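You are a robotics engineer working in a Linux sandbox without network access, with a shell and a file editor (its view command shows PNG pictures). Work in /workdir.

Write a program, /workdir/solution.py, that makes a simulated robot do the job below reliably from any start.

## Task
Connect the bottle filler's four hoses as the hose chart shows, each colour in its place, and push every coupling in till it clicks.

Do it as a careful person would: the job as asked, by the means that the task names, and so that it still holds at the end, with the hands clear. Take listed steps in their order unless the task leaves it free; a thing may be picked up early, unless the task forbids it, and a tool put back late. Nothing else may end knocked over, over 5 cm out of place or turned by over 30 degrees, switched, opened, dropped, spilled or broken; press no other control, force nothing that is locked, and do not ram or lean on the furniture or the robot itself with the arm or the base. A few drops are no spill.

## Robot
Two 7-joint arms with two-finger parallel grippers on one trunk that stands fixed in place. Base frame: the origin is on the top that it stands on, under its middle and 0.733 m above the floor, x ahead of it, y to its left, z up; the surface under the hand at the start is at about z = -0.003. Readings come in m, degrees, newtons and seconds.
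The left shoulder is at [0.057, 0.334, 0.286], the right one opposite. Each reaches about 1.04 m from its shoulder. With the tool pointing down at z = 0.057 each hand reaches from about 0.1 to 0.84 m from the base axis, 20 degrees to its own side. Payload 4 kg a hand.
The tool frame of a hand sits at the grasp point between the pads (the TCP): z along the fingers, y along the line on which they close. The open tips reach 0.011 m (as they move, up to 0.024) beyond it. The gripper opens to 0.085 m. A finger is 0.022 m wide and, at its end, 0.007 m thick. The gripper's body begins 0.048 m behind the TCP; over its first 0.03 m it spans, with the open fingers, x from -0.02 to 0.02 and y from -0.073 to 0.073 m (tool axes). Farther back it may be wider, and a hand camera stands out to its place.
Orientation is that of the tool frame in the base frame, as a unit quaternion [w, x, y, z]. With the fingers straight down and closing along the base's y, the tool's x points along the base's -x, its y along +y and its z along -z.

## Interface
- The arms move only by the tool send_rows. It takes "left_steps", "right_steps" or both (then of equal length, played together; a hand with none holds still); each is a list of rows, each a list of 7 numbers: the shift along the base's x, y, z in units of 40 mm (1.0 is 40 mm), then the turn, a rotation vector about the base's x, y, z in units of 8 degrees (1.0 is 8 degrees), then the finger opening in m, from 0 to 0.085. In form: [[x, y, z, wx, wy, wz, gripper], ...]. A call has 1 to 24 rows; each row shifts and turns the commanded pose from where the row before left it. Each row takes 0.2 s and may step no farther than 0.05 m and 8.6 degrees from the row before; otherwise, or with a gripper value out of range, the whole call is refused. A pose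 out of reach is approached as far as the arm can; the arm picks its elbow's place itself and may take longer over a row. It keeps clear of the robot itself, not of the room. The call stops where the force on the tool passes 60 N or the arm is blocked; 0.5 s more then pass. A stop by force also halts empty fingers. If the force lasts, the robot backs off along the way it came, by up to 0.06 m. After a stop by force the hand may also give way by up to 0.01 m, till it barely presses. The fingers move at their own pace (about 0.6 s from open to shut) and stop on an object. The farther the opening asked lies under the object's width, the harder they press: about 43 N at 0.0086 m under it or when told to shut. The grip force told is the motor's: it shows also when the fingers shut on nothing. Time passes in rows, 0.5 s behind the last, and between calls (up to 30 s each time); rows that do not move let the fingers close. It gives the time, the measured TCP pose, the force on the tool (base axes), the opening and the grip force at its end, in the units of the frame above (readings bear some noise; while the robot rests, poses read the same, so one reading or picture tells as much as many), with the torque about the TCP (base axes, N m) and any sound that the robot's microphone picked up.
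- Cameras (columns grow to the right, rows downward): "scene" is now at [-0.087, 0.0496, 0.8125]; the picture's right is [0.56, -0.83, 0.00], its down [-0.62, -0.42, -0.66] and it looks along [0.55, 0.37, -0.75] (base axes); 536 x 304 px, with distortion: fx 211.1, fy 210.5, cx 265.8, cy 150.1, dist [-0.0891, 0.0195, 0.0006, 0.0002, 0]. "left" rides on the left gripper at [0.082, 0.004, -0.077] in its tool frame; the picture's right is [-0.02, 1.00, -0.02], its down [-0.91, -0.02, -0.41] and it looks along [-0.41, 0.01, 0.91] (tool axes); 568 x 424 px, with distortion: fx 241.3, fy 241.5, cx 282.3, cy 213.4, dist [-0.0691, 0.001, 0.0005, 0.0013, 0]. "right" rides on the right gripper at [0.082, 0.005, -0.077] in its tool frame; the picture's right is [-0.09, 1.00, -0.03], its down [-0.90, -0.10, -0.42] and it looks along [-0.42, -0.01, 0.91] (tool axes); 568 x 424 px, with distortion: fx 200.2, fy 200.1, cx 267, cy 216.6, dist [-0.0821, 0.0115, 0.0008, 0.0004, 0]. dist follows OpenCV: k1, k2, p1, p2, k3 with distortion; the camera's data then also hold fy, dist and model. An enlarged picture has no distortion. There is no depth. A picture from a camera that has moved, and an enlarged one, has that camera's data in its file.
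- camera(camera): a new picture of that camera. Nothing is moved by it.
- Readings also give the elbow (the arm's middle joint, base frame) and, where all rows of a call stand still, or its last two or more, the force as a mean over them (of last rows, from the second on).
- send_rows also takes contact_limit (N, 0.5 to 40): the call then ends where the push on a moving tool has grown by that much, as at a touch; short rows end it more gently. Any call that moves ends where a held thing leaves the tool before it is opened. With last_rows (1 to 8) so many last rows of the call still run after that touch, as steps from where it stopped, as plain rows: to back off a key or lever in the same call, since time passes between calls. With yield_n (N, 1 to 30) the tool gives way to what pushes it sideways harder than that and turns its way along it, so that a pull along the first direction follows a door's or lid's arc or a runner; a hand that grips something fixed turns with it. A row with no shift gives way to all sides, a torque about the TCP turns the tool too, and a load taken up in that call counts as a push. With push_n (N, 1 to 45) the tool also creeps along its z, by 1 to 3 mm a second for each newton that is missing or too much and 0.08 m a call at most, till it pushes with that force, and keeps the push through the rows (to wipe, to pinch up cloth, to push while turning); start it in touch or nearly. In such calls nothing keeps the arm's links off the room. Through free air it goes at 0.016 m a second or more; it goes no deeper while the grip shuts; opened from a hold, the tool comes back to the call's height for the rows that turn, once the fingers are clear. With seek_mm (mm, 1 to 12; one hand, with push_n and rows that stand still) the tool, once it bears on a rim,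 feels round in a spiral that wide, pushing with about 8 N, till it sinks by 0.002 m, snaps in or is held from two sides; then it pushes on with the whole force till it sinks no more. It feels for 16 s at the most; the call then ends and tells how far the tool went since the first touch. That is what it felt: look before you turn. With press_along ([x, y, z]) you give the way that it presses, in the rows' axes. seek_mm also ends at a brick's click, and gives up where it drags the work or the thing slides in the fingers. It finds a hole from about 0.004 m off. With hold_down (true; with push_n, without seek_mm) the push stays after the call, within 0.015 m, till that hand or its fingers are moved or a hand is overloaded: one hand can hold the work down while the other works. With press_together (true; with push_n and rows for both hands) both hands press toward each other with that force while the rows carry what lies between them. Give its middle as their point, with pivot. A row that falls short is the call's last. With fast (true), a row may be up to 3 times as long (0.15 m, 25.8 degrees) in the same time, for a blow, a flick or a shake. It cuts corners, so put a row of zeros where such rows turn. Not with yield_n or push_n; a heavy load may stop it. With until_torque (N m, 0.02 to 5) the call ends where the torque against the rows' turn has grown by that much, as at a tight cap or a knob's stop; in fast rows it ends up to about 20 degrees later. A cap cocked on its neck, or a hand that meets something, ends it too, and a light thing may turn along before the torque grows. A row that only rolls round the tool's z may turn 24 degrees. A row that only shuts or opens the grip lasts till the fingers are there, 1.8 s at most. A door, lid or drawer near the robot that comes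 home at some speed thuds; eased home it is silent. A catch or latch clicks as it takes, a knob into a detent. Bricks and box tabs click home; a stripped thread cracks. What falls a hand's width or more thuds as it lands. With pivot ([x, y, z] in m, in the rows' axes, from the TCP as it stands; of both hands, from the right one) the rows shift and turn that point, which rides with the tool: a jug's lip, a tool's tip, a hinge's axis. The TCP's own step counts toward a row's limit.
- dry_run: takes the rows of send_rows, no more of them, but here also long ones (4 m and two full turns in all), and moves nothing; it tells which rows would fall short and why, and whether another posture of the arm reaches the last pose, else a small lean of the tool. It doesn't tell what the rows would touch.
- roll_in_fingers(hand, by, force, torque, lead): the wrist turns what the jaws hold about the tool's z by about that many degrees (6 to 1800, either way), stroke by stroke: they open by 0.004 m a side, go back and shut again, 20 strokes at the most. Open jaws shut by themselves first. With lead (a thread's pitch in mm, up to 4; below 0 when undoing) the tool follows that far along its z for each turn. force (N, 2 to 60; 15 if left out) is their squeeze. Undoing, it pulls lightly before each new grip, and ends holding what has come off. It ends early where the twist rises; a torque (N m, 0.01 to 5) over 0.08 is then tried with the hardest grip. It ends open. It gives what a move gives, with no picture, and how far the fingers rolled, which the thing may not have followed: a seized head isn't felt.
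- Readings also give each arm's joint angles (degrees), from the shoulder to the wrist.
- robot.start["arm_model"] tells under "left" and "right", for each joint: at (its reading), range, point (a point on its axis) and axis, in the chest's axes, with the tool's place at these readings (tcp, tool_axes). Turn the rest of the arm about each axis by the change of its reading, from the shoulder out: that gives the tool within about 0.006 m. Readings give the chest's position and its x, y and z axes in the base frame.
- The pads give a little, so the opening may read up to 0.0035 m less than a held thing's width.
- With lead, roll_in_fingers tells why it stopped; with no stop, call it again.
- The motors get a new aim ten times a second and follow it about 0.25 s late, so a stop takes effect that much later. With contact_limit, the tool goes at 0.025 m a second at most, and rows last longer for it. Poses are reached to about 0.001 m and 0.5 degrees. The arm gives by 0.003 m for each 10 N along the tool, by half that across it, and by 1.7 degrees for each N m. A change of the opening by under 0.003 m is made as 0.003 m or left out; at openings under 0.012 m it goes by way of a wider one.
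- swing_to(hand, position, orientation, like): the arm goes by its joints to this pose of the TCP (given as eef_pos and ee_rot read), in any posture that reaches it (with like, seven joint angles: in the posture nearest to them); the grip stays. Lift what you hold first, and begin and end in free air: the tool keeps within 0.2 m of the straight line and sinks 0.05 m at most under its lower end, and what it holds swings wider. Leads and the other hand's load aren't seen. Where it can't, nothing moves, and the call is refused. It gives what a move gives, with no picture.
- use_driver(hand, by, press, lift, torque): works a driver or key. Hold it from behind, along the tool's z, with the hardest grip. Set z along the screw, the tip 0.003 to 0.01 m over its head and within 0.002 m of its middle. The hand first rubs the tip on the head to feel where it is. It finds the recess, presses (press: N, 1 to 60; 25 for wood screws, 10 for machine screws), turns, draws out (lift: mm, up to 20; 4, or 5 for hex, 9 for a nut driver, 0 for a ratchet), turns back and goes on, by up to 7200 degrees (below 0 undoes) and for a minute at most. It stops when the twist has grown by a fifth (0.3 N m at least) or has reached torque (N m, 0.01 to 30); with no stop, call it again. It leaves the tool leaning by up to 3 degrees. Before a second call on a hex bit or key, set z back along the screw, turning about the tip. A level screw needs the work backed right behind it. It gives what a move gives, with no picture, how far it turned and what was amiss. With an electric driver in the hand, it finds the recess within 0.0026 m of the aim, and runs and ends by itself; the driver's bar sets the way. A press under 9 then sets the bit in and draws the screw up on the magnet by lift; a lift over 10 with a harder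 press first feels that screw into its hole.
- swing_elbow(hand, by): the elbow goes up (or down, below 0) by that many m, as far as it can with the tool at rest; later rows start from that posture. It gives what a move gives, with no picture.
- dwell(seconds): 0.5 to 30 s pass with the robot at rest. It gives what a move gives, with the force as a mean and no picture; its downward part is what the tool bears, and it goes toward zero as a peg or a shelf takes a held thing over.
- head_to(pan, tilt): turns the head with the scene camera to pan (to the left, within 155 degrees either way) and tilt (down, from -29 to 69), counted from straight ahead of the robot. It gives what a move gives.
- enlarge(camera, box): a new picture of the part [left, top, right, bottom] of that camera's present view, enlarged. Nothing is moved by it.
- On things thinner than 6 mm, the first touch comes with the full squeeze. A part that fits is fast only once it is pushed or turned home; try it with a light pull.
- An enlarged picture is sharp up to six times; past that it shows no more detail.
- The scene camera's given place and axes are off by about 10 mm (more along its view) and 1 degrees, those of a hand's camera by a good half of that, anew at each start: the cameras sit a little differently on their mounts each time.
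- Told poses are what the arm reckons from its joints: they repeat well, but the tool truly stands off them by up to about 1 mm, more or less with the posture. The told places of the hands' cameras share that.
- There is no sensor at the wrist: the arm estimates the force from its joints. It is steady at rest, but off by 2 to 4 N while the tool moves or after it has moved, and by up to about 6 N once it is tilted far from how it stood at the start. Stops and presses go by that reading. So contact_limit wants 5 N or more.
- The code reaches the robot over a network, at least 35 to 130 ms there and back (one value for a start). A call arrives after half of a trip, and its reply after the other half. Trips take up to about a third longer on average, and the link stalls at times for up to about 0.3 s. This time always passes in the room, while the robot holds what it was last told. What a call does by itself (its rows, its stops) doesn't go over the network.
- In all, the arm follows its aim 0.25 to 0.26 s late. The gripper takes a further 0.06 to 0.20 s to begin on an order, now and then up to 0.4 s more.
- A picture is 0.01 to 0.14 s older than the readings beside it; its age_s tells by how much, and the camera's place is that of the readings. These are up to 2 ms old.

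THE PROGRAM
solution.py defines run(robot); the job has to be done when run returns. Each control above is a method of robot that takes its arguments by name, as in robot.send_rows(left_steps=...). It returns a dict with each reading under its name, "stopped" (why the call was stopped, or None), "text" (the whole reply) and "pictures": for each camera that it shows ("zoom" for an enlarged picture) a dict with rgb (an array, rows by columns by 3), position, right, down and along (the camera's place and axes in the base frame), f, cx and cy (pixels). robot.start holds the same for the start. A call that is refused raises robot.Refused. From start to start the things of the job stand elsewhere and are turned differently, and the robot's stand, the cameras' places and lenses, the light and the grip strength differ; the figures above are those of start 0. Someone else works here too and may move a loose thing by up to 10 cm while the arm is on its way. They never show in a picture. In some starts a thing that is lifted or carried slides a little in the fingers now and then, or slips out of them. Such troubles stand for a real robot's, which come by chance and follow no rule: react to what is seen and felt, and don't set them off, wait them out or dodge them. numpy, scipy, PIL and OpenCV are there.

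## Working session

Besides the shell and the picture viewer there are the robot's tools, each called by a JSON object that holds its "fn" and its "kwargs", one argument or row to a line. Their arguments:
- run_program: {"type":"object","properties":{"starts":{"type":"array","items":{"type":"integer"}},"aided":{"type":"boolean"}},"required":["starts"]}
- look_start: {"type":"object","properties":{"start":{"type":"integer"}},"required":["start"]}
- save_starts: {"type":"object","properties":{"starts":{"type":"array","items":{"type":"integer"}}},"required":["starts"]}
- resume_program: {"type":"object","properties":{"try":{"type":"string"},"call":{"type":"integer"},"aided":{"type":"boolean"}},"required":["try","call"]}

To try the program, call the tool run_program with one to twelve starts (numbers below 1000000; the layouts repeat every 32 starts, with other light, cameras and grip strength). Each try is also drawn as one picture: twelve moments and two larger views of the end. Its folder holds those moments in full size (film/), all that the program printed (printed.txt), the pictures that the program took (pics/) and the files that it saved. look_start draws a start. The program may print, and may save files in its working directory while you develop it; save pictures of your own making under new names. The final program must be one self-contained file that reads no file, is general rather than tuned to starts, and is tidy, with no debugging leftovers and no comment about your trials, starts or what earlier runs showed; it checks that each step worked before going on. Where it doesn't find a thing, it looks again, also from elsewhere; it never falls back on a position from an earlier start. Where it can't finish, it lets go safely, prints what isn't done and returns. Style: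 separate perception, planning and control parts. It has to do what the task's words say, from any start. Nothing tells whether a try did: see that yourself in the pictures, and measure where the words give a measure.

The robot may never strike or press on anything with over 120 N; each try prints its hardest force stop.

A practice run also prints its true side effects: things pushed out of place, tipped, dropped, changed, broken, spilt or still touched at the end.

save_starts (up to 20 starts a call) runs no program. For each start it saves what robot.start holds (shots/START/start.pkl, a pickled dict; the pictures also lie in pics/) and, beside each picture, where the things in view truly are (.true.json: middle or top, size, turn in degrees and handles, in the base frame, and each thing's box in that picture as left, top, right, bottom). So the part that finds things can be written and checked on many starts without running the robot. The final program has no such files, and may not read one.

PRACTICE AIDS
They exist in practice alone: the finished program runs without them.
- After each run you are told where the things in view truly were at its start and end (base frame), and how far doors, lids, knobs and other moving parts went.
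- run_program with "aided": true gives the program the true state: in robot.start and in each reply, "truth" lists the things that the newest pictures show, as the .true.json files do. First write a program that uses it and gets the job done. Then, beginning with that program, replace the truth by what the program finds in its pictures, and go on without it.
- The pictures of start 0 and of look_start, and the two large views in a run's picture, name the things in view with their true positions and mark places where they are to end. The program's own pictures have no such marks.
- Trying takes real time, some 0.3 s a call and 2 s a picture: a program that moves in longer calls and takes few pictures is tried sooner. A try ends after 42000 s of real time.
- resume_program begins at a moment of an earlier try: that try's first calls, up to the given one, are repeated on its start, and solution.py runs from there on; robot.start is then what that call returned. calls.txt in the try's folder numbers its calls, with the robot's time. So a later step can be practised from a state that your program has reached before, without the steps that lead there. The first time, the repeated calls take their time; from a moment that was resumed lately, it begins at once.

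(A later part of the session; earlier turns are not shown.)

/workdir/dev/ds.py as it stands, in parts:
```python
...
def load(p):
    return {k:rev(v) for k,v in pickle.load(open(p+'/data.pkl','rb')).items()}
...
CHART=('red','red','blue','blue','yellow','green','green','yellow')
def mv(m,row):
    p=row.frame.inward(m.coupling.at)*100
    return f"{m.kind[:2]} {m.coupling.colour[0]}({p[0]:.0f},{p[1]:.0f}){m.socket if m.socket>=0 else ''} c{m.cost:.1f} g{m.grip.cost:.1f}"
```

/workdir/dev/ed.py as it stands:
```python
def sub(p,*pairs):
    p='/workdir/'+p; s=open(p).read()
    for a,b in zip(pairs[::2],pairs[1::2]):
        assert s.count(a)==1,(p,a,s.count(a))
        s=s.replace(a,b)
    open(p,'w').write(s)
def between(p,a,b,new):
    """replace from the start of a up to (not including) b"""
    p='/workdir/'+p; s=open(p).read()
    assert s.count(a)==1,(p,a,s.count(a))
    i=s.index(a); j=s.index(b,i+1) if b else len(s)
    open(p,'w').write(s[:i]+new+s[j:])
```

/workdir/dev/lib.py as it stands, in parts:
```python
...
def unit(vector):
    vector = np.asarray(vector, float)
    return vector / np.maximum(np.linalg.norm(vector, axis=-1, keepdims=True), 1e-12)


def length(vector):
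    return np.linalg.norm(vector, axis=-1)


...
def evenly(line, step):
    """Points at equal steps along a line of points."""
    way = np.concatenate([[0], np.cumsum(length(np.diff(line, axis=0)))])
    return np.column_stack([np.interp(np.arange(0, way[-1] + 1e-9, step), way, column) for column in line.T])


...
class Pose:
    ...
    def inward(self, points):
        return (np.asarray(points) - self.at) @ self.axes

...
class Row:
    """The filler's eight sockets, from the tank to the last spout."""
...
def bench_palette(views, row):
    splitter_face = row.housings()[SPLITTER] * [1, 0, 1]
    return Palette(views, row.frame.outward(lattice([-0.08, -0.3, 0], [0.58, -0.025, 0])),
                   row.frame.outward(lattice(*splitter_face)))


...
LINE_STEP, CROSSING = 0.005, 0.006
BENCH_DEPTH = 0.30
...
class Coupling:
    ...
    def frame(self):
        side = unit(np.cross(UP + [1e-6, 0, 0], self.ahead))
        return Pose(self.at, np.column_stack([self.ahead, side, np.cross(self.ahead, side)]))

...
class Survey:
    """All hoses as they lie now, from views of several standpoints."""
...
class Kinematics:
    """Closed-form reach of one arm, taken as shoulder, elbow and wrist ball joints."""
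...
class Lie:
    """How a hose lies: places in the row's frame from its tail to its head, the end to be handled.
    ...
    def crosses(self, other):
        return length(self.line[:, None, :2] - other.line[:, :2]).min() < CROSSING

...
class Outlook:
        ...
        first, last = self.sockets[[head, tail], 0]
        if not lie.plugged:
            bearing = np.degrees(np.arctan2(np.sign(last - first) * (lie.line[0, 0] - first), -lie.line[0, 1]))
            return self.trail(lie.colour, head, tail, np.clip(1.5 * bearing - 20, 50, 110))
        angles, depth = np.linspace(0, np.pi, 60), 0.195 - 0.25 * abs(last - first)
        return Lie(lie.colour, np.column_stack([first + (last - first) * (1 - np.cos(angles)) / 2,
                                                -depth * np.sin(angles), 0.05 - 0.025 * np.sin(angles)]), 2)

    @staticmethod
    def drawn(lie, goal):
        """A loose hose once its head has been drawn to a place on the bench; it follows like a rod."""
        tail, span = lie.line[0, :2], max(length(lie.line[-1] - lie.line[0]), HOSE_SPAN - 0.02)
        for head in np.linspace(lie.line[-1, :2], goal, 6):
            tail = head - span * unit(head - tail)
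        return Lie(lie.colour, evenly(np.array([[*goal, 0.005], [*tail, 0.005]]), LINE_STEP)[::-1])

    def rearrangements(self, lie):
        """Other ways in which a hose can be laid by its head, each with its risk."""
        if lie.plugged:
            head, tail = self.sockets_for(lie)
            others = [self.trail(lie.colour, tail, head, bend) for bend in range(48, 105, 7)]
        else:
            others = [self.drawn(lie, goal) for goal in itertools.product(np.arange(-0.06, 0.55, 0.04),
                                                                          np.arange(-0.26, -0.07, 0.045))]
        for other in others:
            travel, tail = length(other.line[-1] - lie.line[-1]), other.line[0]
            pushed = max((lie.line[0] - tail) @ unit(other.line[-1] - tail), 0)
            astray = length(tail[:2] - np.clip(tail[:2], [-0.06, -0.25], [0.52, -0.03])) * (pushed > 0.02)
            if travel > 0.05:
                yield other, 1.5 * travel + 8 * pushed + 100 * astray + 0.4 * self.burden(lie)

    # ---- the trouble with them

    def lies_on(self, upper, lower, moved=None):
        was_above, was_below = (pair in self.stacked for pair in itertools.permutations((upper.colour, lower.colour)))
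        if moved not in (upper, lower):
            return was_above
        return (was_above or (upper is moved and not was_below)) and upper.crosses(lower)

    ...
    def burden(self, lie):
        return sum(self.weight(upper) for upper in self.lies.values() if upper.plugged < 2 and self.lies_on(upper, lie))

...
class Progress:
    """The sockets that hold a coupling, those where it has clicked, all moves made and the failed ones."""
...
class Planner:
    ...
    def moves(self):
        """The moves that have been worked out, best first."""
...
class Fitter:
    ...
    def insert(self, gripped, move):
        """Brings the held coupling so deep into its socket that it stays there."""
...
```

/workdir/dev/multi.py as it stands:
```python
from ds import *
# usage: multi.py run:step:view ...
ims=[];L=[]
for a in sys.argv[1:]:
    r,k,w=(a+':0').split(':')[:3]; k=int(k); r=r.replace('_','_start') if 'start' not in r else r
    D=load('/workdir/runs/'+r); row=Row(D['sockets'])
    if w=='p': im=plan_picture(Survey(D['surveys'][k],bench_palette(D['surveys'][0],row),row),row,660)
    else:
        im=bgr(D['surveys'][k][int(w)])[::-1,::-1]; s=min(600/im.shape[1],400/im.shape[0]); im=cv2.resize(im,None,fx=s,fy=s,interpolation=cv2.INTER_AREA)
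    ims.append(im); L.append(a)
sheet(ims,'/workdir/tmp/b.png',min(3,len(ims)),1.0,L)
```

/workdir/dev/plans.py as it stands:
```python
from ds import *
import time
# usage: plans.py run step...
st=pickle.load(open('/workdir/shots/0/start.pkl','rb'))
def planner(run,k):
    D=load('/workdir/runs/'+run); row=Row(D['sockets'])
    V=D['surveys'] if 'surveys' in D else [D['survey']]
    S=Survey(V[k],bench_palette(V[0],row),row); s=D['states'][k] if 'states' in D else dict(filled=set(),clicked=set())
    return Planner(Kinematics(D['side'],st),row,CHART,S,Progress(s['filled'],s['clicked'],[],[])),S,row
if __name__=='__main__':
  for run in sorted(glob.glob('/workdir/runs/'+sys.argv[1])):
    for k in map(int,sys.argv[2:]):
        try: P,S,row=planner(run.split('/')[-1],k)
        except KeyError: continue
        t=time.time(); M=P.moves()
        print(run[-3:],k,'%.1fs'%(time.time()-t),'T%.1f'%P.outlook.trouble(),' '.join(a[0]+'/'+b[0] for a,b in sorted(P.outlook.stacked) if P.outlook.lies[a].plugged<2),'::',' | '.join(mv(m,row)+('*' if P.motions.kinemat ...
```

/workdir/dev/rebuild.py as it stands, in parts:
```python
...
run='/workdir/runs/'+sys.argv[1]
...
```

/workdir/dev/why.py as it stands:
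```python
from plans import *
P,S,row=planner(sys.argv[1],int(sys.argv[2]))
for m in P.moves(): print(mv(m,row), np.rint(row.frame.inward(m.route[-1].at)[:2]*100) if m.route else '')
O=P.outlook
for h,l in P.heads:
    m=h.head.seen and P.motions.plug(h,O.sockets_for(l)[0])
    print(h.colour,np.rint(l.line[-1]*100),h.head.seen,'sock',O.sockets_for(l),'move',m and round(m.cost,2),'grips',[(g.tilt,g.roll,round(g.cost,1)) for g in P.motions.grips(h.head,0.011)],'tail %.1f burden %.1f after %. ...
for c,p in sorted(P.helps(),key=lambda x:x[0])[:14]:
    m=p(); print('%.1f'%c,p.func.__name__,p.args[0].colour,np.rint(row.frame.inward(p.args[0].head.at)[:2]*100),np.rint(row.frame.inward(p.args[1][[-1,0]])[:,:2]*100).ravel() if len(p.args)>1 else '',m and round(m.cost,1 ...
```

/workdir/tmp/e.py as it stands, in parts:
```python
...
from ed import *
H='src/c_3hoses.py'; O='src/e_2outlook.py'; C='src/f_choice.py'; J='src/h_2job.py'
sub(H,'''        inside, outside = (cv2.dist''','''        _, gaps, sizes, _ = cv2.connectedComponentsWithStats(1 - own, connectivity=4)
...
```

```bash
cd /workdir
python - <<'E'
import sys; sys.path.insert(0,'dev')
from ed import sub, between
sub('src/e_2outlook.py',"""        for other in others:
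            travel, tail = length(other.line[-1] - lie.line[-1]), other.line[0]
            pushed = max((lie.line[0] - tail) @ unit(other.line[-1] - tail), 0)
            astray = length(tail[:2] - np.clip(tail[:2], [-0.06, -0.25], [0.52, -0.03])) * (pushed > 0.02)
            if travel > 0.05:
                yield other, 1.5 * travel + 8 * pushed + 100 * astray + 0.4 * self.burden(lie)
""","""        for other in others:
            travel, tail = length(other.line[-1] - lie.line[-1]), other.line[0]
            pushed = max((lie.line[0] - tail) @ unit(other.line[-1] - tail), 0)
            astray = length(tail[:2] - np.clip(tail[:2], [-0.06, -0.25], [0.52, -0.03])) * (pushed > 0.02)
            if travel > 0.05:
                yield other, (1.5 * travel + 8 * pushed + 100 * astray + 0.4 * self.burden(lie)
                              + self.edge_cost(lie, other) + self.winding_cost(lie, other))
""","""    @staticmethod
    def site_cost(place):""","""    def winding_cost(self, lie, laid):
        \"\"\"Cost of carrying a head across a hose that only lies on its own, which twists the two together.\"\"\"
        path = Lie(lie.colour, evenly(np.array([lie.line[-1], laid.line[-1]]), LINE_STEP))
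        return 3.0 * sum(self.lies_on(upper, lie) and not self.lies_on(lie, upper) and upper.crosses(path)
                         for upper in self.lies.values() if upper.plugged < 2)

    @staticmethod
    def edge_cost(lie, laid):
        \"\"\"Cost of letting a loose hose go along the bench's edge, or with its tail there: it may slide off.\"\"\"
        if lie.plugged:
            return 0.0
        tail_room, mean_room = BENCH_DEPTH + lie.line[0, 1], BENCH_DEPTH + laid.line[:, 1].mean()
        return np.interp(tail_room, [-0.005, 0.025], [6, 0]) + 200 * max(0.06 - mean_room, 0)

    @staticmethod
    def site_cost(place):""")
E
cp dev/lib.py tmp/lib_old.py; ./build.sh; cat build.sh; nproc
cat > dev/cmp.py <<'E'
# usage: cmp.py glob : first choices of old (tmp/lib_old.py) and new planner over all steps with a loose hose
from plans import *
sys.path.insert(0,'/workdir/tmp'); import lib_old
from multiprocessing import Pool
def one(run):
    D=load(run); row=Row(D['sockets']); V=D['surveys']; pal=bench_palette(V[0],row); out=[]; n=0
    for k,s in enumerate(D['states']):
        if len({CHART[i] for i in s['filled']})==4: break
        S=Survey(V[k],pal,row); r=[]
        for Pl in (lib_old.Planner,Planner):
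            M=Pl(Kinematics(D['side'],st),row,CHART,S,Progress(s['filled'],s['clicked'],[],[])).moves()
            r.append(mv(M[0],row)+(str(np.rint(row.frame.inward(M[0].route[-1].at)[:2]*100).astype(int)) if M[0].kind in('shift','drag') else '') if M else 'none')
        n+=1
        if r[0]!=r[1]: out.append(f'{run[-12:]} {k} {r[0]}  =>  {r[1]}')
    return out,n
if __name__=='__main__':
    R=Pool(4).map(one,sorted(p[:-9] for a in sys.argv[1:] for p in glob.glob('/workdir/runs/'+a+'/data.pkl')),1)
    for out,n in R:
        for l in out: print(l)
    print(sum(n for _,n in R),'steps')
E
cd dev && OMP_NUM_THREADS=1 timeout 570 python cmp.py '027*' '023_start24*'
```

```text
1944 solution.py
#!/bin/bash
# usage: build.sh [extra dev files]
cd /workdir
cat src/[a-z]_*.py "$@" > solution.py
python3 -m py_compile solution.py && wc -l solution.py
cat src/[a-z]_*.py > dev/lib.py
2
023_start241 3 dr y(27,-4) c7.0 g0.9[ 24 -26]  =>  ra y(27,-4) c7.3 g0.0
023_start243 0 dr g(25,12) c9.6 g1.0[  9 -28]  =>  dr g(28,-18) c10.5 g1.0[ 46 -17]
027_start338 0 sh y(37,-5) c6.2 g0.5[ 52 -26]  =>  pl g(45,-10)6 c6.5 g0.0
027_start338 6 sh r(28,-18) c3.2 g0.0[ 28 -26]  =>  sh g(55,-17) c4.9 g0.0[ 49 -21]
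027_start338 12 dr r(-5,-32) c2.5 g0.7[  1 -26]  =>  dr r(-5,-32) c2.6 g0.7[  1 -22]
51 steps
```

```bash
cd /workdir && for r in 022_start19 023_start243; do [ -f runs/$r/log.txt ] && grep -E "^S[0-3] |^HIST" runs/$r/log.txt | cut -c1-230; grep -E "^  plan" runs/$r/log.txt | head -3 | cut -c1-200; done; cd dev && python multi.py 023_243:0 023_243:1 023_243:2 022_19:0 022_19:1 022_19:2
```

```text
S0 t83 r(8,-22,1)h175p0 r(43,-21,1)h8p-0 b(37,-21,1)h-5p0 y(33,-10,1)h6p-4 g(28,-18,1)h-46p-9 | gaps 
S1 t130 r(8,-23,1)h173p0 r(44,-23,1)h6p-0 b(38,-22,1)h5p0 b(3,-18,1)h169p-0 y(-3,-14,1)h172p-0 y(32,-16,1)h-2p0 g(28,-22,1)h-37p0 | gaps 
S2 t184 r(8,-23,1)h173p0 r(44,-23,1)h6p0 b(38,-22,1)h-1p-0 b(3,-18,1)h168p-0 y(7,-14,1)h177p0 y(42,-16,1)h-2p-0 g(21,-6,1)h144p-6 g(50,-25,1)h-34p-0 | gaps 
S3 t252 r(44,-23,1)h5p0 r(8,-23,1)h173p-0 b(38,-22,1)h-0p0 b(3,-18,1)h170p-0 y(27,-22,1)h-170p-0 g(21,-6,1)h142p-1 g(50,-25,1)h-34p-0 | gaps 7:0.3
HIST drg! shg ply7 dry ply4 plg6 plg5 plb2 drb plb3 plr0 plr1
  plan drag green(25,11,11)>-1 c9.6 g1.0 t25 r0/0[  9 -28] | drag green(28,-18,1)>-1 c9.7 g0.4 t25 r0/0[ 50 -22] | rake green(25,11,11)>-1 c10.2 g0.0 t0.0 r0.0/0.0 T17.7 y/g
  plan shift green(28,-22,1)>-1 c3.7 g0.1 t32 r0/0[ 48 -25] | shift green(28,-22,1)>-1 c3.7 g0.1 t32 r0/0[ 52 -21] | plug green(28,-22,1)>6 c12.8 g0.1 t32 r0/0 T13.2 y/g
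  plan plug yellow(42,-16,1)>7 c1.5 g0.8 t17 r-14/-24 | plug green(50,-25,1)>6 c4.3 g0.0 t25 r0/-6 | plug yellow(7,-14,1)>4 c4.7 g0.0 t25 r0/0 T3.1 y/ggrep: runs/022_start19/log.txt: No such file or directory
Traceback (most recent call last):
  File "/workdir/dev/multi.py", line 6, in <module>
    D=load('/workdir/runs/'+r); row=Row(D['sockets'])
  File "/workdir/dev/ds.py", line 14, in load
    return {k:rev(v) for k,v in pickle.load(open(p+'/data.pkl','rb')).items()}
                                            ~~~~^^^^^^^^^^^^^^^^^^^^
FileNotFoundError: [Errno 2] No such file or directory: '/workdir/runs/022_start19/data.pkl'
```

View /workdir/tmp/b.png

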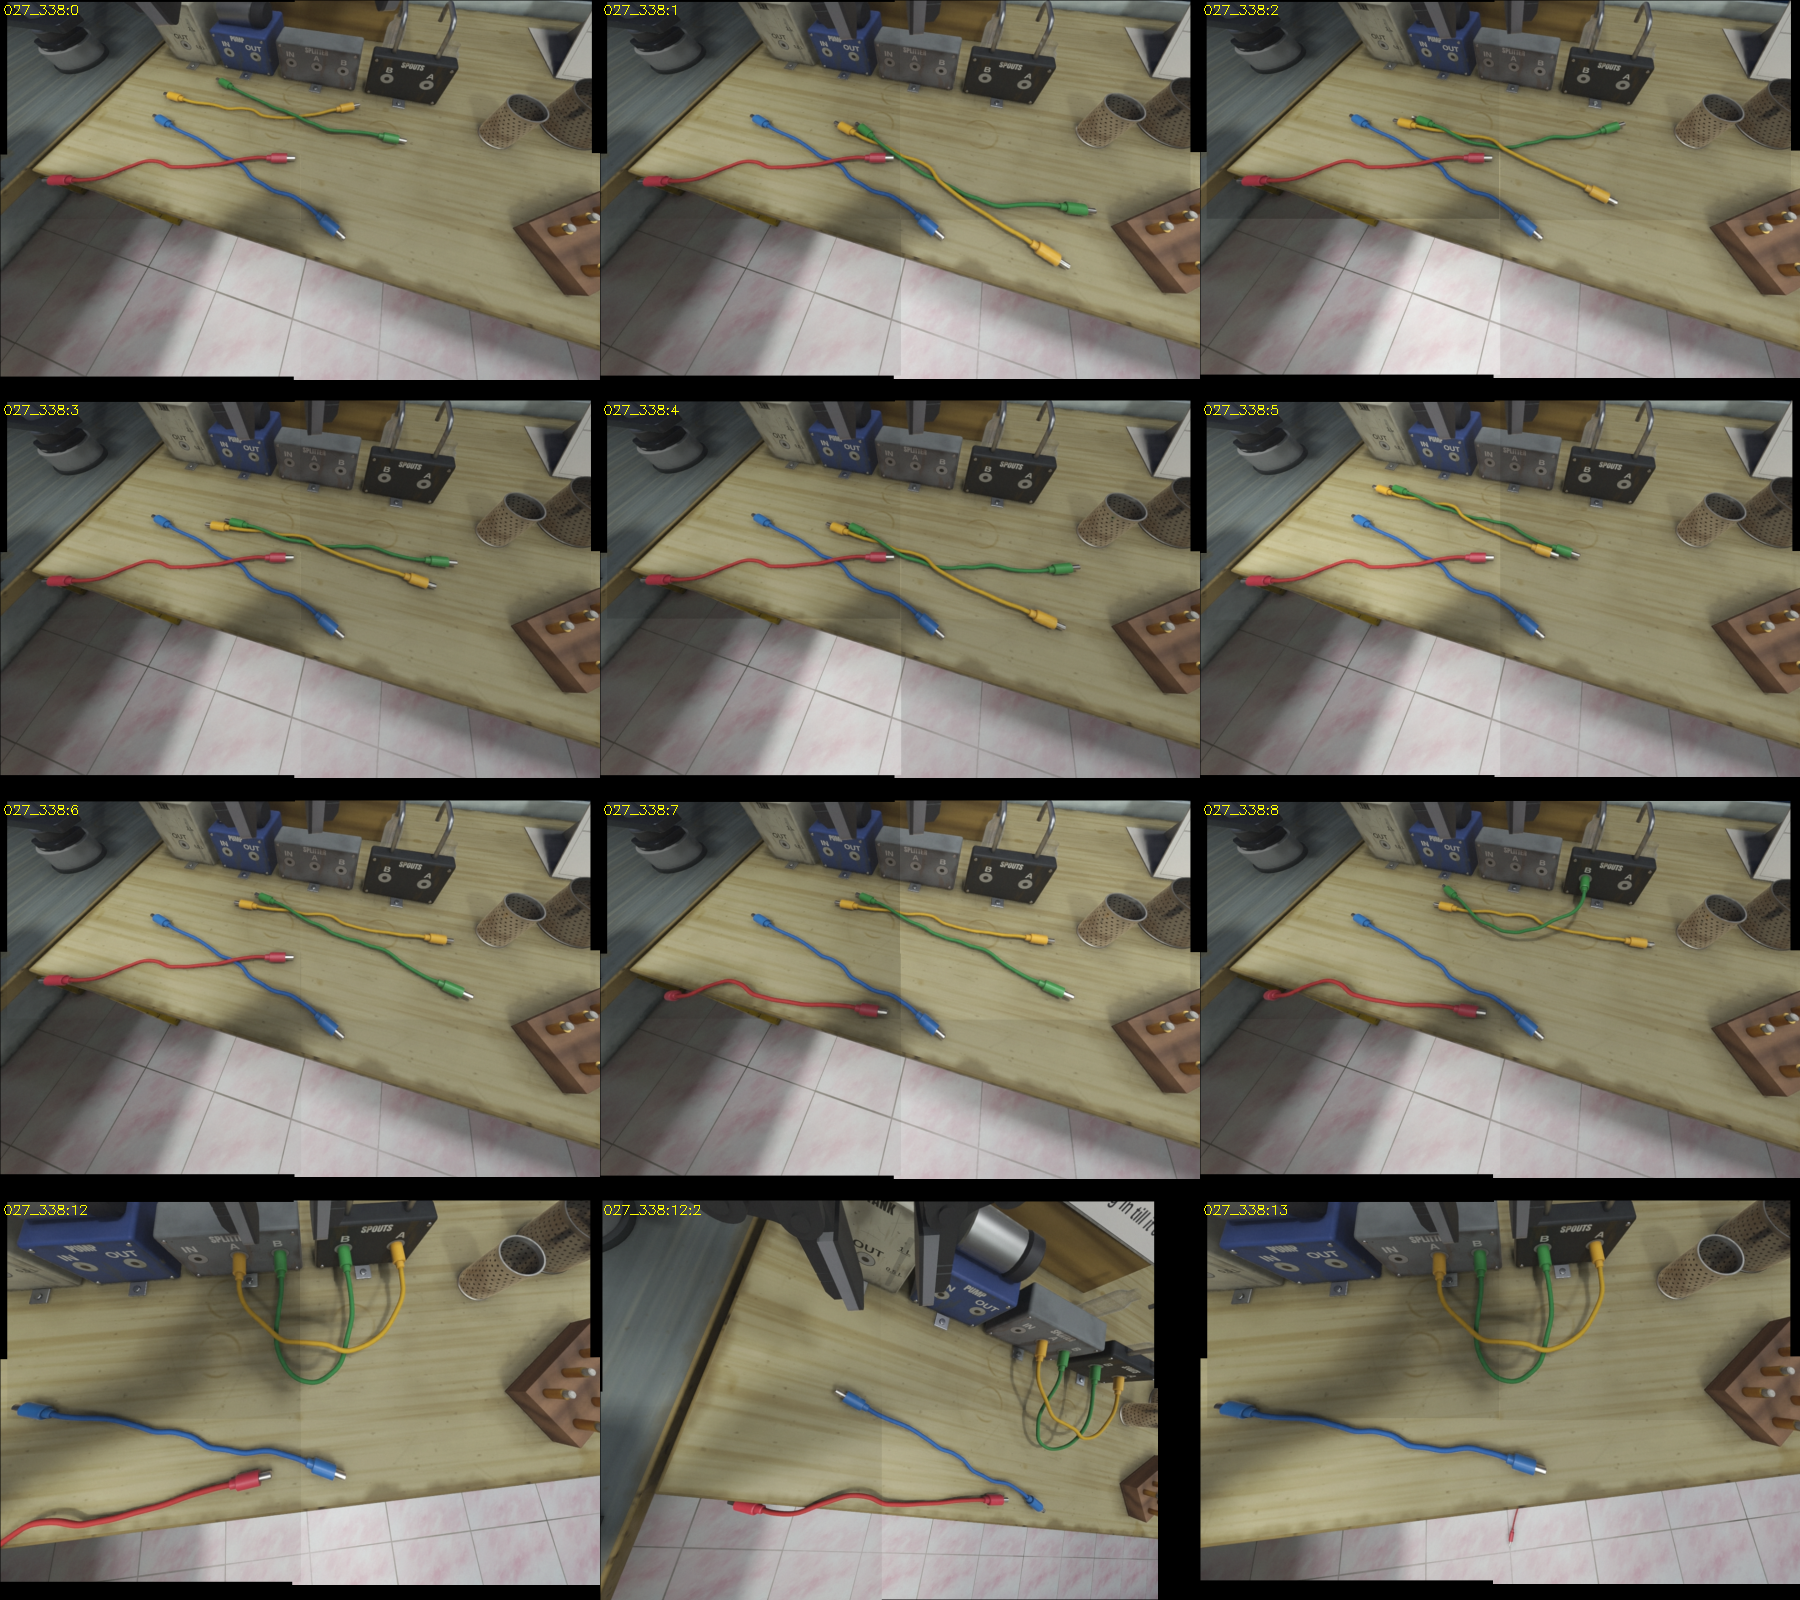

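```bash
cd /workdir && ./build.sh dev/hooks.py
```

```text
2049 solution.py
```

{"fn": "run_program", "kwargs": {
  "starts": [370,402,339,340,342,326,337,343,344,345,346,351],
  "aided": false
}}

```text
start 370: the program ran to its end; ended at 1501 s after 1051 calls; force stops 0; side effects: none; picture: runs/028_start370/film.png
truly, at the start (base frame, m): red hose middle [0.382, -0.208, -0.002]; red hose coupling middle [0.216, -0.267, 0.0], turned 103.0 degrees; red hose coupling middle [0.554, -0.158, 0.0], turned -53.0 degrees; blue hose middle [0.482, -0.182, -0.003]; blue hose coupling middle [0.31, -0.13, 0.0], turned -108.0 degrees; blue hose coupling middle [0.652, -0.242, 0.0], turned 64.0 degrees; yellow hose middle [0.477, -0.069, -0.003]; yellow hose coupling middle [0.297, -0.071, 0.0], turned 82.0 degrees; yellow hose coupling middle [0.649, -0.029, 0.0], turned -65.0 degrees; green hose middle [0.556, -0.064, -0.001]; green hose coupling middle [0.383, -0.015, -0.001], turned -111.0 degrees; green hose coupling middle [0.733, -0.082, -0.001], turned 87.0 degrees; hose chart middle [0.551, 0.288, 0.246], turned 0.0 degrees
truly, at the end (base frame, m): red hose middle [0.464, -0.207, -0.004]; red hose coupling middle [0.308, -0.284, -0.012], turned 15.0 degrees; red hose coupling middle [0.634, -0.154, 0.0], turned 103.0 degrees; blue hose middle [0.486, -0.079, 0.034]; blue hose coupling middle [0.446, 0.019, 0.044], turned 176.0 degrees; blue hose coupling middle [0.524, 0.016, 0.044], turned 179.0 degrees; yellow hose middle [0.678, -0.075, 0.036]; yellow hose coupling middle [0.576, 0.013, 0.044], turned -1.0 degrees; yellow hose coupling middle [0.781, 0.004, 0.044], turned -4.0 degrees; green hose middle [0.674, -0.087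, 0.033]; green hose coupling middle [0.629, 0.011, 0.044], turned 177.0 degrees; green hose coupling middle [0.711, 0.007, 0.044], turned -179.0 degrees; hose chart middle [0.551, 0.288, 0.246], turned 0.0 degrees

start 402: the program ran to its end; ended at 962 s after 596 calls; force stops 0; side effects: none; picture: runs/028_start402/film.png
truly, at the start (base frame, m): red hose middle [0.382, -0.208, -0.002]; red hose coupling middle [0.216, -0.267, 0.0], turned 103.0 degrees; red hose coupling middle [0.554, -0.158, 0.0], turned -53.0 degrees; blue hose middle [0.482, -0.182, -0.003]; blue hose coupling middle [0.31, -0.13, 0.0], turned -108.0 degrees; blue hose coupling middle [0.652, -0.242, 0.0], turned 64.0 degrees; yellow hose middle [0.477, -0.069, -0.003]; yellow hose coupling middle [0.297, -0.071, 0.0], turned 82.0 degrees; yellow hose coupling middle [0.649, -0.029, 0.0], turned -65.0 degrees; green hose middle [0.556, -0.064, -0.001]; green hose coupling middle [0.383, -0.015, -0.001], turned -111.0 degrees; green hose coupling middle [0.733, -0.082, -0.001], turned 87.0 degrees; hose chart middle [0.551, 0.288, 0.246], turned 0.0 degrees; small empty bottle middle [0.723, 0.143, 0.045], turned -149.0 degrees
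truly, at the end (base frame, m): red hose middle [0.336, -0.07, 0.03]; red hose coupling middle [0.281, 0.027, 0.044], turned 177.0 degrees; red hose coupling middle [0.386, 0.022, 0.044], turned 179.0 degrees; blue hose middle [0.478, -0.08, 0.042]; blue hose coupling middle [0.446, 0.019, 0.044], turned 176.0 degrees; blue hose coupling middle [0.524, 0.016, 0.044], turned 178.0 degrees; yellow hose middle [0.678, -0.075, 0.036]; yellow hose coupling middle [0.576, 0.012, 0.044], turned -179.0 degrees; yellow hose coupling middle [0.781, 0.004, 0.044], turned 177.0 degrees; green hose middle [0.673, -0.087, 0.033]; green hose coupling middle [0.628, 0.011, 0.044], turned -2.0 degrees; green hose coupling middle [0.711, 0.007, 0.044], turned 180.0 degrees; hose chart middle [0.551, 0.288, 0.246], turned 0.0 degrees

start 339: the program ran to its end; ended at 828 s after 560 calls; force stops 0; side effects: bf red hose a on the floor; bf red hose b on the floor; picture: runs/028_start339/film.png
truly, at the start (base frame, m): red hose middle [0.542, -0.113, -0.003]; red hose coupling middle [0.362, -0.113, 0.0], turned 87.0 degrees; red hose coupling middle [0.722, -0.096, 0.0], turned -79.0 degrees; blue hose middle [0.477, -0.074, -0.003]; blue hose coupling middle [0.298, -0.065, 0.0], turned 94.0 degrees; blue hose coupling middle [0.657, -0.091, 0.0], turned -93.0 degrees; yellow hose middle [0.438, -0.011, 0.009]; yellow hose coupling middle [0.259, -0.03, 0.0], turned -83.0 degrees; yellow hose coupling middle [0.614, 0.013, 0.001], turned 100.0 degrees; green hose middle [0.515, 0.077, 0.06]; green hose coupling middle [0.533, 0.235, 0.066], turned -33.0 degrees; green hose coupling middle [0.565, -0.067, 0.001], turned -134.0 degrees; hose chart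 middle [0.523, 0.388, 0.242], turned 1.0 degrees
truly, at the end (base frame, m): red hose middle [0.408, -0.404, -0.733]; red hose coupling middle [0.588, -0.409, -0.73], turned -94.0 degrees; blue hose middle [0.492, 0.006, 0.036]; blue hose coupling middle [0.448, 0.102, 0.045], turned -180.0 degrees; blue hose coupling middle [0.524, 0.104, 0.045], turned -177.0 degrees; yellow hose middle [0.68, 0.022, 0.034]; yellow hose coupling middle [0.578, 0.104, 0.045], turned -178.0 degrees; yellow hose coupling middle [0.783, 0.107, 0.045], turned 179.0 degrees; green hose middle [0.675, 0.007, 0.044]; green hose coupling middle [0.631, 0.105, 0.045], turned 2.0 degrees; green hose coupling middle [0.711, 0.106, 0.045], turned 2.0 degrees; hose chart middle [0.523, 0.388, 0.242], turned 1.0 degrees

start 340: the program ran to its end; ended at 1084 s after 707 calls; force stops 0; side effects: none; picture: runs/028_start340/film.png
truly, at the start (base frame, m): red hose middle [0.463, -0.069, 0.008]; red hose coupling middle [0.288, -0.057, 0.006], turned -102.0 degrees; red hose coupling middle [0.629, -0.022, 0.006], turned 101.0 degrees; blue hose middle [0.426, -0.154, 0.004]; blue hose coupling middle [0.268, -0.079, 0.006], turned -106.0 degrees; blue hose coupling middle [0.59, -0.222, 0.007], turned 67.0 degrees; yellow hose middle [0.473, -0.085, 0.007]; yellow hose coupling middle [0.307, -0.146, 0.006], turned 106.0 degrees; yellow hose coupling middle [0.644, -0.056, 0.006], turned -86.0 degrees; green hose middle [0.582, -0.083, 0.005]; green hose coupling middle [0.409, -0.047, 0.006], turned -95.0 degrees; green hose coupling middle [0.748, -0.128, 0.007], turned 61.0 degrees; hose chart middle [0.55, 0.293, 0.25], turned -4.0 degrees; small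 empty bottle middle [0.684, 0.109, 0.055], turned -159.0 degrees
truly, at the end (base frame, m): red hose middle [0.334, -0.069, 0.042]; red hose coupling middle [0.287, 0.029, 0.048], turned 176.0 degrees; red hose coupling middle [0.394, 0.022, 0.048], turned 176.0 degrees; blue hose middle [0.484, -0.08, 0.043]; blue hose coupling middle [0.45, 0.018, 0.048], turned 176.0 degrees; blue hose coupling middle [0.532, 0.011, 0.047], turned 177.0 degrees; yellow hose middle [0.682, -0.081, 0.043]; yellow hose coupling middle [0.582, 0.008, 0.048], turned 177.0 degrees; yellow hose coupling middle [0.784, -0.004, 0.047], turned 178.0 degrees; green hose middle [0.672, -0.09, 0.036]; green hose coupling middle [0.631, 0.005, 0.048], turned 176.0 degrees; green hose coupling middle [0.718, 0.0, 0.048], turned 177.0 degrees; hose chart middle [0.55, 0.293, 0.25], turned -4.0 degrees

start 342: the program ran to its end; ended at 898 s after 593 calls; force stops 0; side effects: none; picture: runs/028_start342/film.png
truly, at the start (base frame, m): red hose middle [0.58, -0.268, -0.004]; red hose coupling middle [0.404, -0.26, -0.002], turned 73.0 degrees; red hose coupling middle [0.759, -0.257, -0.002], turned -86.0 degrees; blue hose middle [0.487, -0.185, -0.005]; blue hose coupling middle [0.314, -0.142, -0.002], turned -114.0 degrees; blue hose coupling middle [0.661, -0.227, -0.002], turned 81.0 degrees; yellow hose middle [0.512, -0.224, 0.002]; yellow hose coupling middle [0.346, -0.288, -0.001], turned -39.0 degrees; yellow hose coupling middle [0.682, -0.17, -0.002], turned 103.0 degrees; green hose middle [0.585, -0.136, -0.005]; green hose coupling middle [0.407, -0.131, -0.002], turned -91.0 degrees; green hose coupling middle [0.763, -0.146, -0.002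], turned 89.0 degrees; hose chart middle [0.619, 0.24, 0.245], turned -4.0 degrees; small empty bottle middle [0.742, 0.023, 0.044], turned 145.0 degrees
truly, at the end (base frame, m): red hose middle [0.387, -0.102, 0.03]; red hose coupling middle [0.334, -0.003, 0.039], turned -5.0 degrees; red hose coupling middle [0.441, -0.012, 0.039], turned -6.0 degrees; blue hose middle [0.536, -0.115, 0.03]; blue hose coupling middle [0.496, -0.016, 0.039], turned 175.0 degrees; blue hose coupling middle [0.58, -0.025, 0.039], turned 176.0 degrees; yellow hose middle [0.726, -0.119, 0.029]; yellow hose coupling middle [0.628, -0.028, 0.039], turned -3.0 degrees; yellow hose coupling middle [0.829, -0.044, 0.039], turned 175.0 degrees; green hose middle [0.72, -0.13, 0.032]; green hose coupling middle [0.676, -0.032, 0.039], turned 173.0 degrees; green hose coupling middle [0.766, -0.039, 0.039], turned 178.0 degrees

start 326: the program ran to its end; ended at 1067 s after 720 calls; force stops 0; side effects: none; picture: runs/028_start326/film.png
truly, at the start (base frame, m): red hose middle [0.452, -0.088, 0.001]; red hose coupling middle [0.271, -0.093, 0.004], turned 90.0 degrees; red hose coupling middle [0.631, -0.07, 0.004], turned -85.0 degrees; blue hose middle [0.438, 0.028, 0.002]; blue hose coupling middle [0.264, -0.018, 0.004], turned 108.0 degrees; blue hose coupling middle [0.617, 0.053, 0.004], turned -77.0 degrees; yellow hose middle [0.669, 0.006, 0.002]; yellow hose coupling middle [0.501, 0.073, 0.004], turned -111.0 degrees; yellow hose coupling middle [0.838, -0.057, 0.004], turned 69.0 degrees; green hose middle [0.525, -0.009, 0.001]; green hose coupling middle [0.354, -0.064, 0.004], turned 109.0 degrees; green hose coupling middle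 [0.701, 0.028, 0.004], turned -69.0 degrees; hose chart middle [0.564, 0.4, 0.247], turned -5.0 degrees
truly, at the end (base frame, m): red hose middle [0.346, 0.036, 0.037]; red hose coupling middle [0.295, 0.137, 0.049], turned -2.0 degrees; red hose coupling middle [0.399, 0.129, 0.049], turned -6.0 degrees; blue hose middle [0.493, 0.023, 0.039]; blue hose coupling middle [0.46, 0.123, 0.049], turned -5.0 degrees; blue hose coupling middle [0.536, 0.117, 0.049], turned -5.0 degrees; yellow hose middle [0.688, 0.02, 0.038]; yellow hose coupling middle [0.589, 0.112, 0.049], turned -2.0 degrees; yellow hose coupling middle [0.794, 0.094, 0.049], turned -7.0 degrees; green hose middle [0.677, 0.007, 0.043]; green hose coupling middle [0.642, 0.108, 0.049], turned 175.0 degrees; green hose coupling middle [0.723, 0.1, 0.049], turned 176.0 degrees; hose chart middle [0.564, 0.4, 0.247], turned -5.0 degrees

start 337: the program ran to its end; ended at 981 s after 661 calls; force stops 0; side effects: none; picture: runs/028_start337/film.png
truly, at the start (base frame, m): red hose middle [0.374, -0.02, 0.004]; red hose coupling middle [0.196, -0.035, 0.007], turned -89.0 degrees; red hose coupling middle [0.554, -0.017, 0.007], turned 89.0 degrees; blue hose middle [0.413, 0.127, 0.004]; blue hose coupling middle [0.235, 0.122, 0.007], turned -85.0 degrees; blue hose coupling middle [0.592, 0.114, 0.007], turned -114.0 degrees; yellow hose middle [0.626, 0.124, 0.004]; yellow hose coupling middle [0.464, 0.184, 0.007], turned -100.0 degrees; yellow hose coupling middle [0.779, 0.05, 0.007], turned 45.0 degrees; green hose middle [0.516, 0.125, 0.008]; green hose coupling middle [0.339, 0.096, 0.007], turned -80.0 degrees; green hose coupling middle [0.689,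 0.167, 0.006], turned 98.0 degrees; hose chart middle [0.493, 0.474, 0.243], turned 1.0 degrees
truly, at the end (base frame, m): red hose middle [0.321, 0.093, 0.042]; red hose coupling middle [0.254, 0.186, 0.049], turned 178.0 degrees; red hose coupling middle [0.361, 0.188, 0.05], turned 179.0 degrees; blue hose middle [0.465, 0.095, 0.039]; blue hose coupling middle [0.418, 0.19, 0.049], turned 180.0 degrees; blue hose coupling middle [0.499, 0.191, 0.049], turned -176.0 degrees; yellow hose middle [0.651, 0.11, 0.048]; yellow hose coupling middle [0.55, 0.192, 0.05], turned -177.0 degrees; yellow hose coupling middle [0.753, 0.197, 0.05], turned -179.0 degrees; green hose middle [0.622, 0.111, 0.043]; green hose coupling middle [0.6, 0.193, 0.049], turned -180.0 degrees; green hose coupling middle [0.686, 0.196, 0.049], turned -178.0 degrees; hose chart middle [0.493, 0.474, 0.243], turned 1.0 degrees

start 343: the program ran to its end; ended at 846 s after 530 calls; force stops 0; side effects: none; picture: runs/028_start343/film.png
truly, at the start (base frame, m): red hose middle [0.446, -0.129, 0.0]; red hose coupling middle [0.271, -0.158, 0.003], turned -80.0 degrees; red hose coupling middle [0.624, -0.11, 0.003], turned 93.0 degrees; blue hose middle [0.504, -0.01, 0.0]; blue hose coupling middle [0.327, 0.013, 0.003], turned 86.0 degrees; blue hose coupling middle [0.679, -0.039, 0.003], turned 84.0 degrees; yellow hose middle [0.513, 0.062, 0.002]; yellow hose coupling middle [0.337, 0.029, 0.003], turned -80.0 degrees; yellow hose coupling middle [0.684, 0.109, 0.003], turned 103.0 degrees; green hose middle [0.603, 0.059, 0.0]; green hose coupling middle [0.426, 0.083, 0.003], turned -98.0 degrees; green hose coupling middle [0.778, 0.025,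 0.003], turned 77.0 degrees; hose chart middle [0.572, 0.394, 0.256], turned 0.0 degrees
truly, at the end (base frame, m): red hose middle [0.386, 0.021, 0.035]; red hose coupling middle [0.326, 0.116, 0.044], turned 7.0 degrees; red hose coupling middle [0.433, 0.115, 0.045], turned 3.0 degrees; blue hose middle [0.536, 0.019, 0.036]; blue hose coupling middle [0.489, 0.113, 0.044], turned -180.0 degrees; blue hose coupling middle [0.573, 0.113, 0.044], turned -179.0 degrees; yellow hose middle [0.726, 0.029, 0.039]; yellow hose coupling middle [0.621, 0.112, 0.044], turned -180.0 degrees; yellow hose coupling middle [0.824, 0.112, 0.044], turned -179.0 degrees; green hose middle [0.721, 0.017, 0.033]; green hose coupling middle [0.67, 0.111, 0.044], turned 179.0 degrees; green hose coupling middle [0.759, 0.111, 0.044], turned -177.0 degrees; hose chart middle [0.572, 0.394, 0.256], turned 0.0 degrees

start 344: the program ran to its end; ended at 840 s after 564 calls; force stops 0; side effects: none; picture: runs/028_start344/film.png
truly, at the start (base frame, m): red hose middle [0.479, -0.133, 0.004]; red hose coupling middle [0.305, -0.146, 0.007], turned 73.0 degrees; red hose coupling middle [0.645, -0.07, 0.007], turned -63.0 degrees; blue hose middle [0.537, -0.065, 0.004]; blue hose coupling middle [0.359, -0.077, 0.007], turned -83.0 degrees; blue hose coupling middle [0.714, -0.046, 0.007], turned 87.0 degrees; yellow hose middle [0.629, 0.0, 0.004]; yellow hose coupling middle [0.453, -0.026, 0.006], turned 103.0 degrees; yellow hose coupling middle [0.807, -0.013, 0.006], turned -101.0 degrees; green hose middle [0.61, 0.082, 0.004]; green hose coupling middle [0.437, 0.048, 0.007], turned 85.0 degrees; green hose coupling middle [0.784, 0.123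, 0.007], turned -79.0 degrees; hose chart middle [0.511, 0.392, 0.243], turned 5.0 degrees; small empty bottle middle [0.676, 0.212, 0.055], turned 165.0 degrees
truly, at the end (base frame, m): red hose middle [0.358, 0.0, 0.042]; red hose coupling middle [0.289, 0.09, 0.049], turned 9.0 degrees; red hose coupling middle [0.395, 0.099, 0.05], turned 9.0 degrees; blue hose middle [0.507, 0.013, 0.039]; blue hose coupling middle [0.453, 0.104, 0.049], turned -180.0 degrees; blue hose coupling middle [0.533, 0.11, 0.049], turned -169.0 degrees; yellow hose middle [0.696, 0.04, 0.044]; yellow hose coupling middle [0.584, 0.114, 0.05], turned -172.0 degrees; yellow hose coupling middle [0.787, 0.131, 0.049], turned -173.0 degrees; green hose middle [0.693, 0.029, 0.035]; green hose coupling middle [0.634, 0.118, 0.05], turned -175.0 degrees; green hose coupling middle [0.72, 0.125, 0.049], turned -172.0 degrees; hose chart middle [0.511, 0.392, 0.243], turned 5.0 degrees

start 345: the program ran to its end; ended at 741 s after 516 calls; force stops 0; side effects: none; picture: runs/028_start345/film.png
truly, at the start (base frame, m): red hose middle [0.531, -0.202, -0.009]; red hose coupling middle [0.36, -0.18, 0.001], turned -117.0 degrees; red hose coupling middle [0.703, -0.171, 0.002], turned 114.0 degrees; blue hose middle [0.455, 0.009, -0.001]; blue hose coupling middle [0.277, -0.001, 0.001], turned -74.0 degrees; blue hose coupling middle [0.634, -0.012, 0.001], turned 79.0 degrees; yellow hose middle [0.706, 0.059, -0.001]; yellow hose coupling middle [0.531, 0.097, 0.002], turned -77.0 degrees; yellow hose coupling middle [0.868, -0.014, 0.002], turned 53.0 degrees; green hose middle [0.547, -0.043, -0.001]; green hose coupling middle [0.37, -0.01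, 0.002], turned -101.0 degrees; green hose coupling middle [0.724, -0.076, 0.002], turned 81.0 degrees; hose chart middle [0.533, 0.384, 0.244], turned 2.0 degrees; small empty bottle middle [0.691, 0.243, 0.049], turned -152.0 degrees
truly, at the end (base frame, m): red hose middle [0.362, 0.002, 0.032]; red hose coupling middle [0.296, 0.094, 0.046], turned -179.0 degrees; red hose coupling middle [0.401, 0.097, 0.046], turned -177.0 degrees; blue hose middle [0.505, 0.003, 0.037]; blue hose coupling middle [0.461, 0.098, 0.046], turned 179.0 degrees; blue hose coupling middle [0.539, 0.101, 0.046], turned -177.0 degrees; yellow hose middle [0.692, 0.021, 0.038]; yellow hose coupling middle [0.591, 0.102, 0.046], turned 2.0 degrees; yellow hose coupling middle [0.796, 0.108, 0.046], turned 2.0 degrees; green hose middle [0.694, 0.008, 0.041]; green hose coupling middle [0.643, 0.103, 0.046], turned 3.0 degrees; green hose coupling middle [0.727, 0.106, 0.046], turned -174.0 degrees; hose chart middle [0.533, 0.384, 0.244], turned 2.0 degrees

start 346: the program ran to its end; ended at 858 s after 592 calls; force stops 0; side effects: none; picture: runs/028_start346/film.png
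truly, at the start (base frame, m): red hose middle [0.43, -0.103, 0.003]; red hose coupling middle [0.259, -0.051, 0.007], turned 78.0 degrees; red hose coupling middle [0.596, -0.175, 0.007], turned -119.0 degrees; blue hose middle [0.456, -0.071, 0.004]; blue hose coupling middle [0.29, -0.001, 0.006], turned -108.0 degrees; blue hose coupling middle [0.618, -0.152, 0.006], turned 61.0 degrees; yellow hose middle [0.618, 0.031, 0.003]; yellow hose coupling middle [0.438, 0.051, 0.006], turned -96.0 degrees; yellow hose coupling middle [0.794, -0.005, 0.006], turned 72.0 degrees; green hose middle [0.501, -0.009, 0.004]; green hose coupling middle [0.336, 0.015, 0.008], turned -91.0 degrees; green hose coupling middle [0.68, -0.021, 0.007], turned -91.0 degrees; hose chart middle [0.575, 0.35, 0.244], turned -5.0 degrees; small empty bottle middle [0.763, 0.199, 0.053], turned 144.0 degrees
truly, at the end (base frame, m): red hose middle [0.356, -0.016, 0.042]; red hose coupling middle [0.306, 0.086, 0.052], turned -4.0 degrees; red hose coupling middle [0.41, 0.077, 0.052], turned -5.0 degrees; blue hose middle [0.506, -0.029, 0.044]; blue hose coupling middle [0.472, 0.072, 0.052], turned 173.0 degrees; blue hose coupling middle [0.547, 0.065, 0.052], turned 173.0 degrees; yellow hose middle [0.699, -0.03, 0.035]; yellow hose coupling middle [0.601, 0.061, 0.052], turned -2.0 degrees; yellow hose coupling middle [0.805, 0.044, 0.052], turned -12.0 degrees; green hose middle [0.689, -0.037, 0.038]; green hose coupling middle [0.654, 0.057, 0.052], turned 175.0 degrees; green hose coupling middle [0.734, 0.05, 0.052], turned -14.0 degrees; hose chart middle [0.575, 0.35, 0.244], turned -5.0 degrees

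start 351: the program ran to its end; ended at 942 s after 670 calls; force stops 0; side effects: none; picture: runs/028_start351/film.png
truly, at the start (base frame, m): red hose middle [0.491, -0.16, -0.001]; red hose coupling middle [0.312, -0.144, 0.0], turned 83.0 degrees; red hose coupling middle [0.671, -0.175, 0.001], turned -87.0 degrees; blue hose middle [0.572, -0.153, -0.003]; blue hose coupling middle [0.404, -0.093, 0.001], turned -108.0 degrees; blue hose coupling middle [0.738, -0.214, 0.001], turned 73.0 degrees; yellow hose middle [0.726, -0.004, -0.003]; yellow hose coupling middle [0.546, -0.015, 0.001], turned -97.0 degrees; yellow hose coupling middle [0.904, 0.021, 0.001], turned 140.0 degrees; green hose middle [0.502, -0.058, -0.003]; green hose coupling middle [0.324, -0.049, 0.001], turned -89.0 degrees; green hose coupling middle [0.68, -0.088, 0.001], turned 79.0 degrees; hose chart middle [0.552, 0.351, 0.236], turned 1.0 degrees
truly, at the end (base frame, m): red hose middle [0.372, -0.033, 0.033]; red hose coupling middle [0.312, 0.062, 0.045], turned 1.0 degrees; red hose coupling middle [0.417, 0.063, 0.044], turned -3.0 degrees; blue hose middle [0.525, -0.029, 0.035]; blue hose coupling middle [0.477, 0.065, 0.045], turned -176.0 degrees; blue hose coupling middle [0.555, 0.067, 0.045], turned -174.0 degrees; yellow hose middle [0.714, -0.014, 0.035]; yellow hose coupling middle [0.607, 0.068, 0.045], turned -177.0 degrees; yellow hose coupling middle [0.812, 0.071, 0.045], turned -178.0 degrees; green hose middle [0.709, -0.027, 0.037]; green hose coupling middle [0.659, 0.069, 0.045], turned -178.0 degrees; green hose coupling middle [0.742, 0.07, 0.045], turned -177.0 degrees; hose chart middle [0.552, 0.351, 0.236], turned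 1.0 degrees
```

```bash
cd /workdir; for f in runs/028_*/log.txt; do echo -n "${f:14:3} "; grep HIST $f; done; grep -E "^S[0-9]+ |^  plan|STOP|thud" runs/028_start339/log.txt | cut -c1-190 | head -14
```

```text
326 HIST plb2 drb shg plb3! drg plb3 dry drg shy ply7 ply4 plg6 shr plr0 plg5 plr1
337 HIST dry plg6 drg shb plr0 plr1 plg5 plb2 plb3 shy shy ply7 pry7 ply4
339 HIST drg! drg shy ply7 shb ply4 plg6 plb2 shr plb3 plg5
340 HIST drr shr shy drg plr0 drr drg plr1 plb3 plb2 plg6 plg5! drg ply7 plg5 ply4
342 HIST shg shr shy ply7 ply4 plg6 shr drr plg5 plb2 plb3 plr0 plr1
343 HIST dry shb shb plg6 ply7 plb3 plg5 plb2 plr0 plr1 ply4
344 HIST shg shb plr0 plr1 plg6 drg plg5 ply7 dry ply4 plb2 plb3
345 HIST plg6 shb plg5 dry plr0 plr1 ply7 ply4 plb2 plb3
346 HIST shy ply7 shg dry ply4 shg plg6 plg5 plb2 plb3 plr0 plr1
351 HIST shy shg shr ply7 plr0 shb shb shb plr1 plg6 plb3 ply4 plb2 plg5
370 HIST plg6 shy ply7 shb shb drb shb drr shr shr plb3 drb drr drb ply4 drg plr0! plg5 plr0! shr! plr0! drr plb2 plr0! plr0! plr0!
402 HIST plg6 ply7 shb shb shr shb plr0 drr plg5 plr1 plb3 ply4 plb2
S0 t88 r(8,-22,1)h175p0 r(43,-21,1)h9p-0 b(37,-21,1)h-5p-0 b(2,-18,1)h-177p0 y(-2,-14,1)h-173p0 y(33,-10,1)h5p-5 g(28,-18,1)h-47p-11 | gaps 
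  plan drag green(28,-18,1)>-1 c4.7 g0.4 t25 r0/0[ 50 -22] | rake green(25,12,11)>-1 c8.4 g0.0 t0.0 r0.0/0.0 | plug blue(1,-17,1)>2 c15.9 g0.0 t25 r0/0 T14.3 y/g
   STOP stopped in row 17 (right hand): the force on the tool changed by as much as was asked; the commanded pose now lies on the row's line, as far along as  [ 386 -164   48] [-2.4  3.2  0.
S1 t152 r(8,-22,1)h176p0 r(43,-21,1)h8p0 b(37,-20,1)h-6p0 b(2,-17,1)h-180p-0 y(47,-14,1)h-5p0 y(12,-14,1)h-176p0 g(41,-19,2)h-45p-1 | gaps 
  plan drag green(41,-19,2)>-1 c6.6 g1.0 t17 r0/0[ 42 -17] | drag green(24,7,9)>-1 c6.9 g0.8 t25 r0/0[  6 -11] | rake green(24,7,9)>-1 c9.1 g0.0 t0.0 r0.0/0.0 T11.2 y/g
   heard thud 183.4
S2 t211 r(44,-24,1)h-6p-0 r(8,-22,1)h177p0 b(2,-17,1)h-179p0 b(37,-20,1)h-7p0 y(56,-20,1)h-2p-0 y(21,-16,1)h173p0 g(23,-2,1)h146p2 g(50,-26,1)h-50p-0 | gaps 
  plan shift yellow(21,-16,1)>-1 c2.0 g0.2 t25 r7/7[19 -9] | plug blue(2,-17,1)>2 c3.7 g0.0 t25 r0/0 | plug green(50,-26,1)>6 c4.2 g0.0 t25 r0/-6 T3.4 y/g
S3 t263 r(44,-24,1)h-6p-0 r(8,-22,1)h178p0 b(37,-20,1)h-8p-0 b(2,-17,1)h-179p-0 y(52,-20,1)h-20p-0 y(18,-8,1)h163p0 g(50,-26,1)h-50p-0 g(23,-2,1)h146p3 | gaps 
  plan plug yellow(52,-20,1)>7 c0.9 g0.0 t25 r0/-18 | plug blue(2,-17,1)>2 c3.4 g0.0 t25 r0/0 | plug green(50,-26,1)>6 c4.1 g0.0 t25 r0/-6 T0.5 y/g
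   STOP stopped in row 3 (right hand): it sank and bears again, or is held from two sides; the commanded pose is now the measured one [496 -28  74] [-1.6  -5.01 -0.66]
S4 t333 r(44,-24,1)h-6p-0 r(8,-22,1)h177p0 b(37,-20,1)h-6p-0 b(2,-17,1)h-179p-0 y(24,-18,1)h177p0 g(23,-2,1)h147p3 g(50,-26,1)h-51p-0 | gaps 7:0.5
  plan shift blue(2,-17,1)>-1 c3.2 g0.0 t25 r0/0[  3 -26] | shift blue(37,-20,1)>-1 c3.4 g0.7 t8 r14/14[ 32 -27] | shift blue(37,-20,1)>-1 c3.8 g0.7 t8 r14/14[ 29 -14] T3.9 y/g
S5 t390 r(44,-24,1)h-6p-0 r(8,-23,1)h176p0 b(38,-20,1)h2p-0 b(2,-26,1)h-166p-0 y(26,-19,1)h-178p0 g(50,-26,1)h-50p-0 g(23,-2,1)h146p1 | gaps 7:0.7
```

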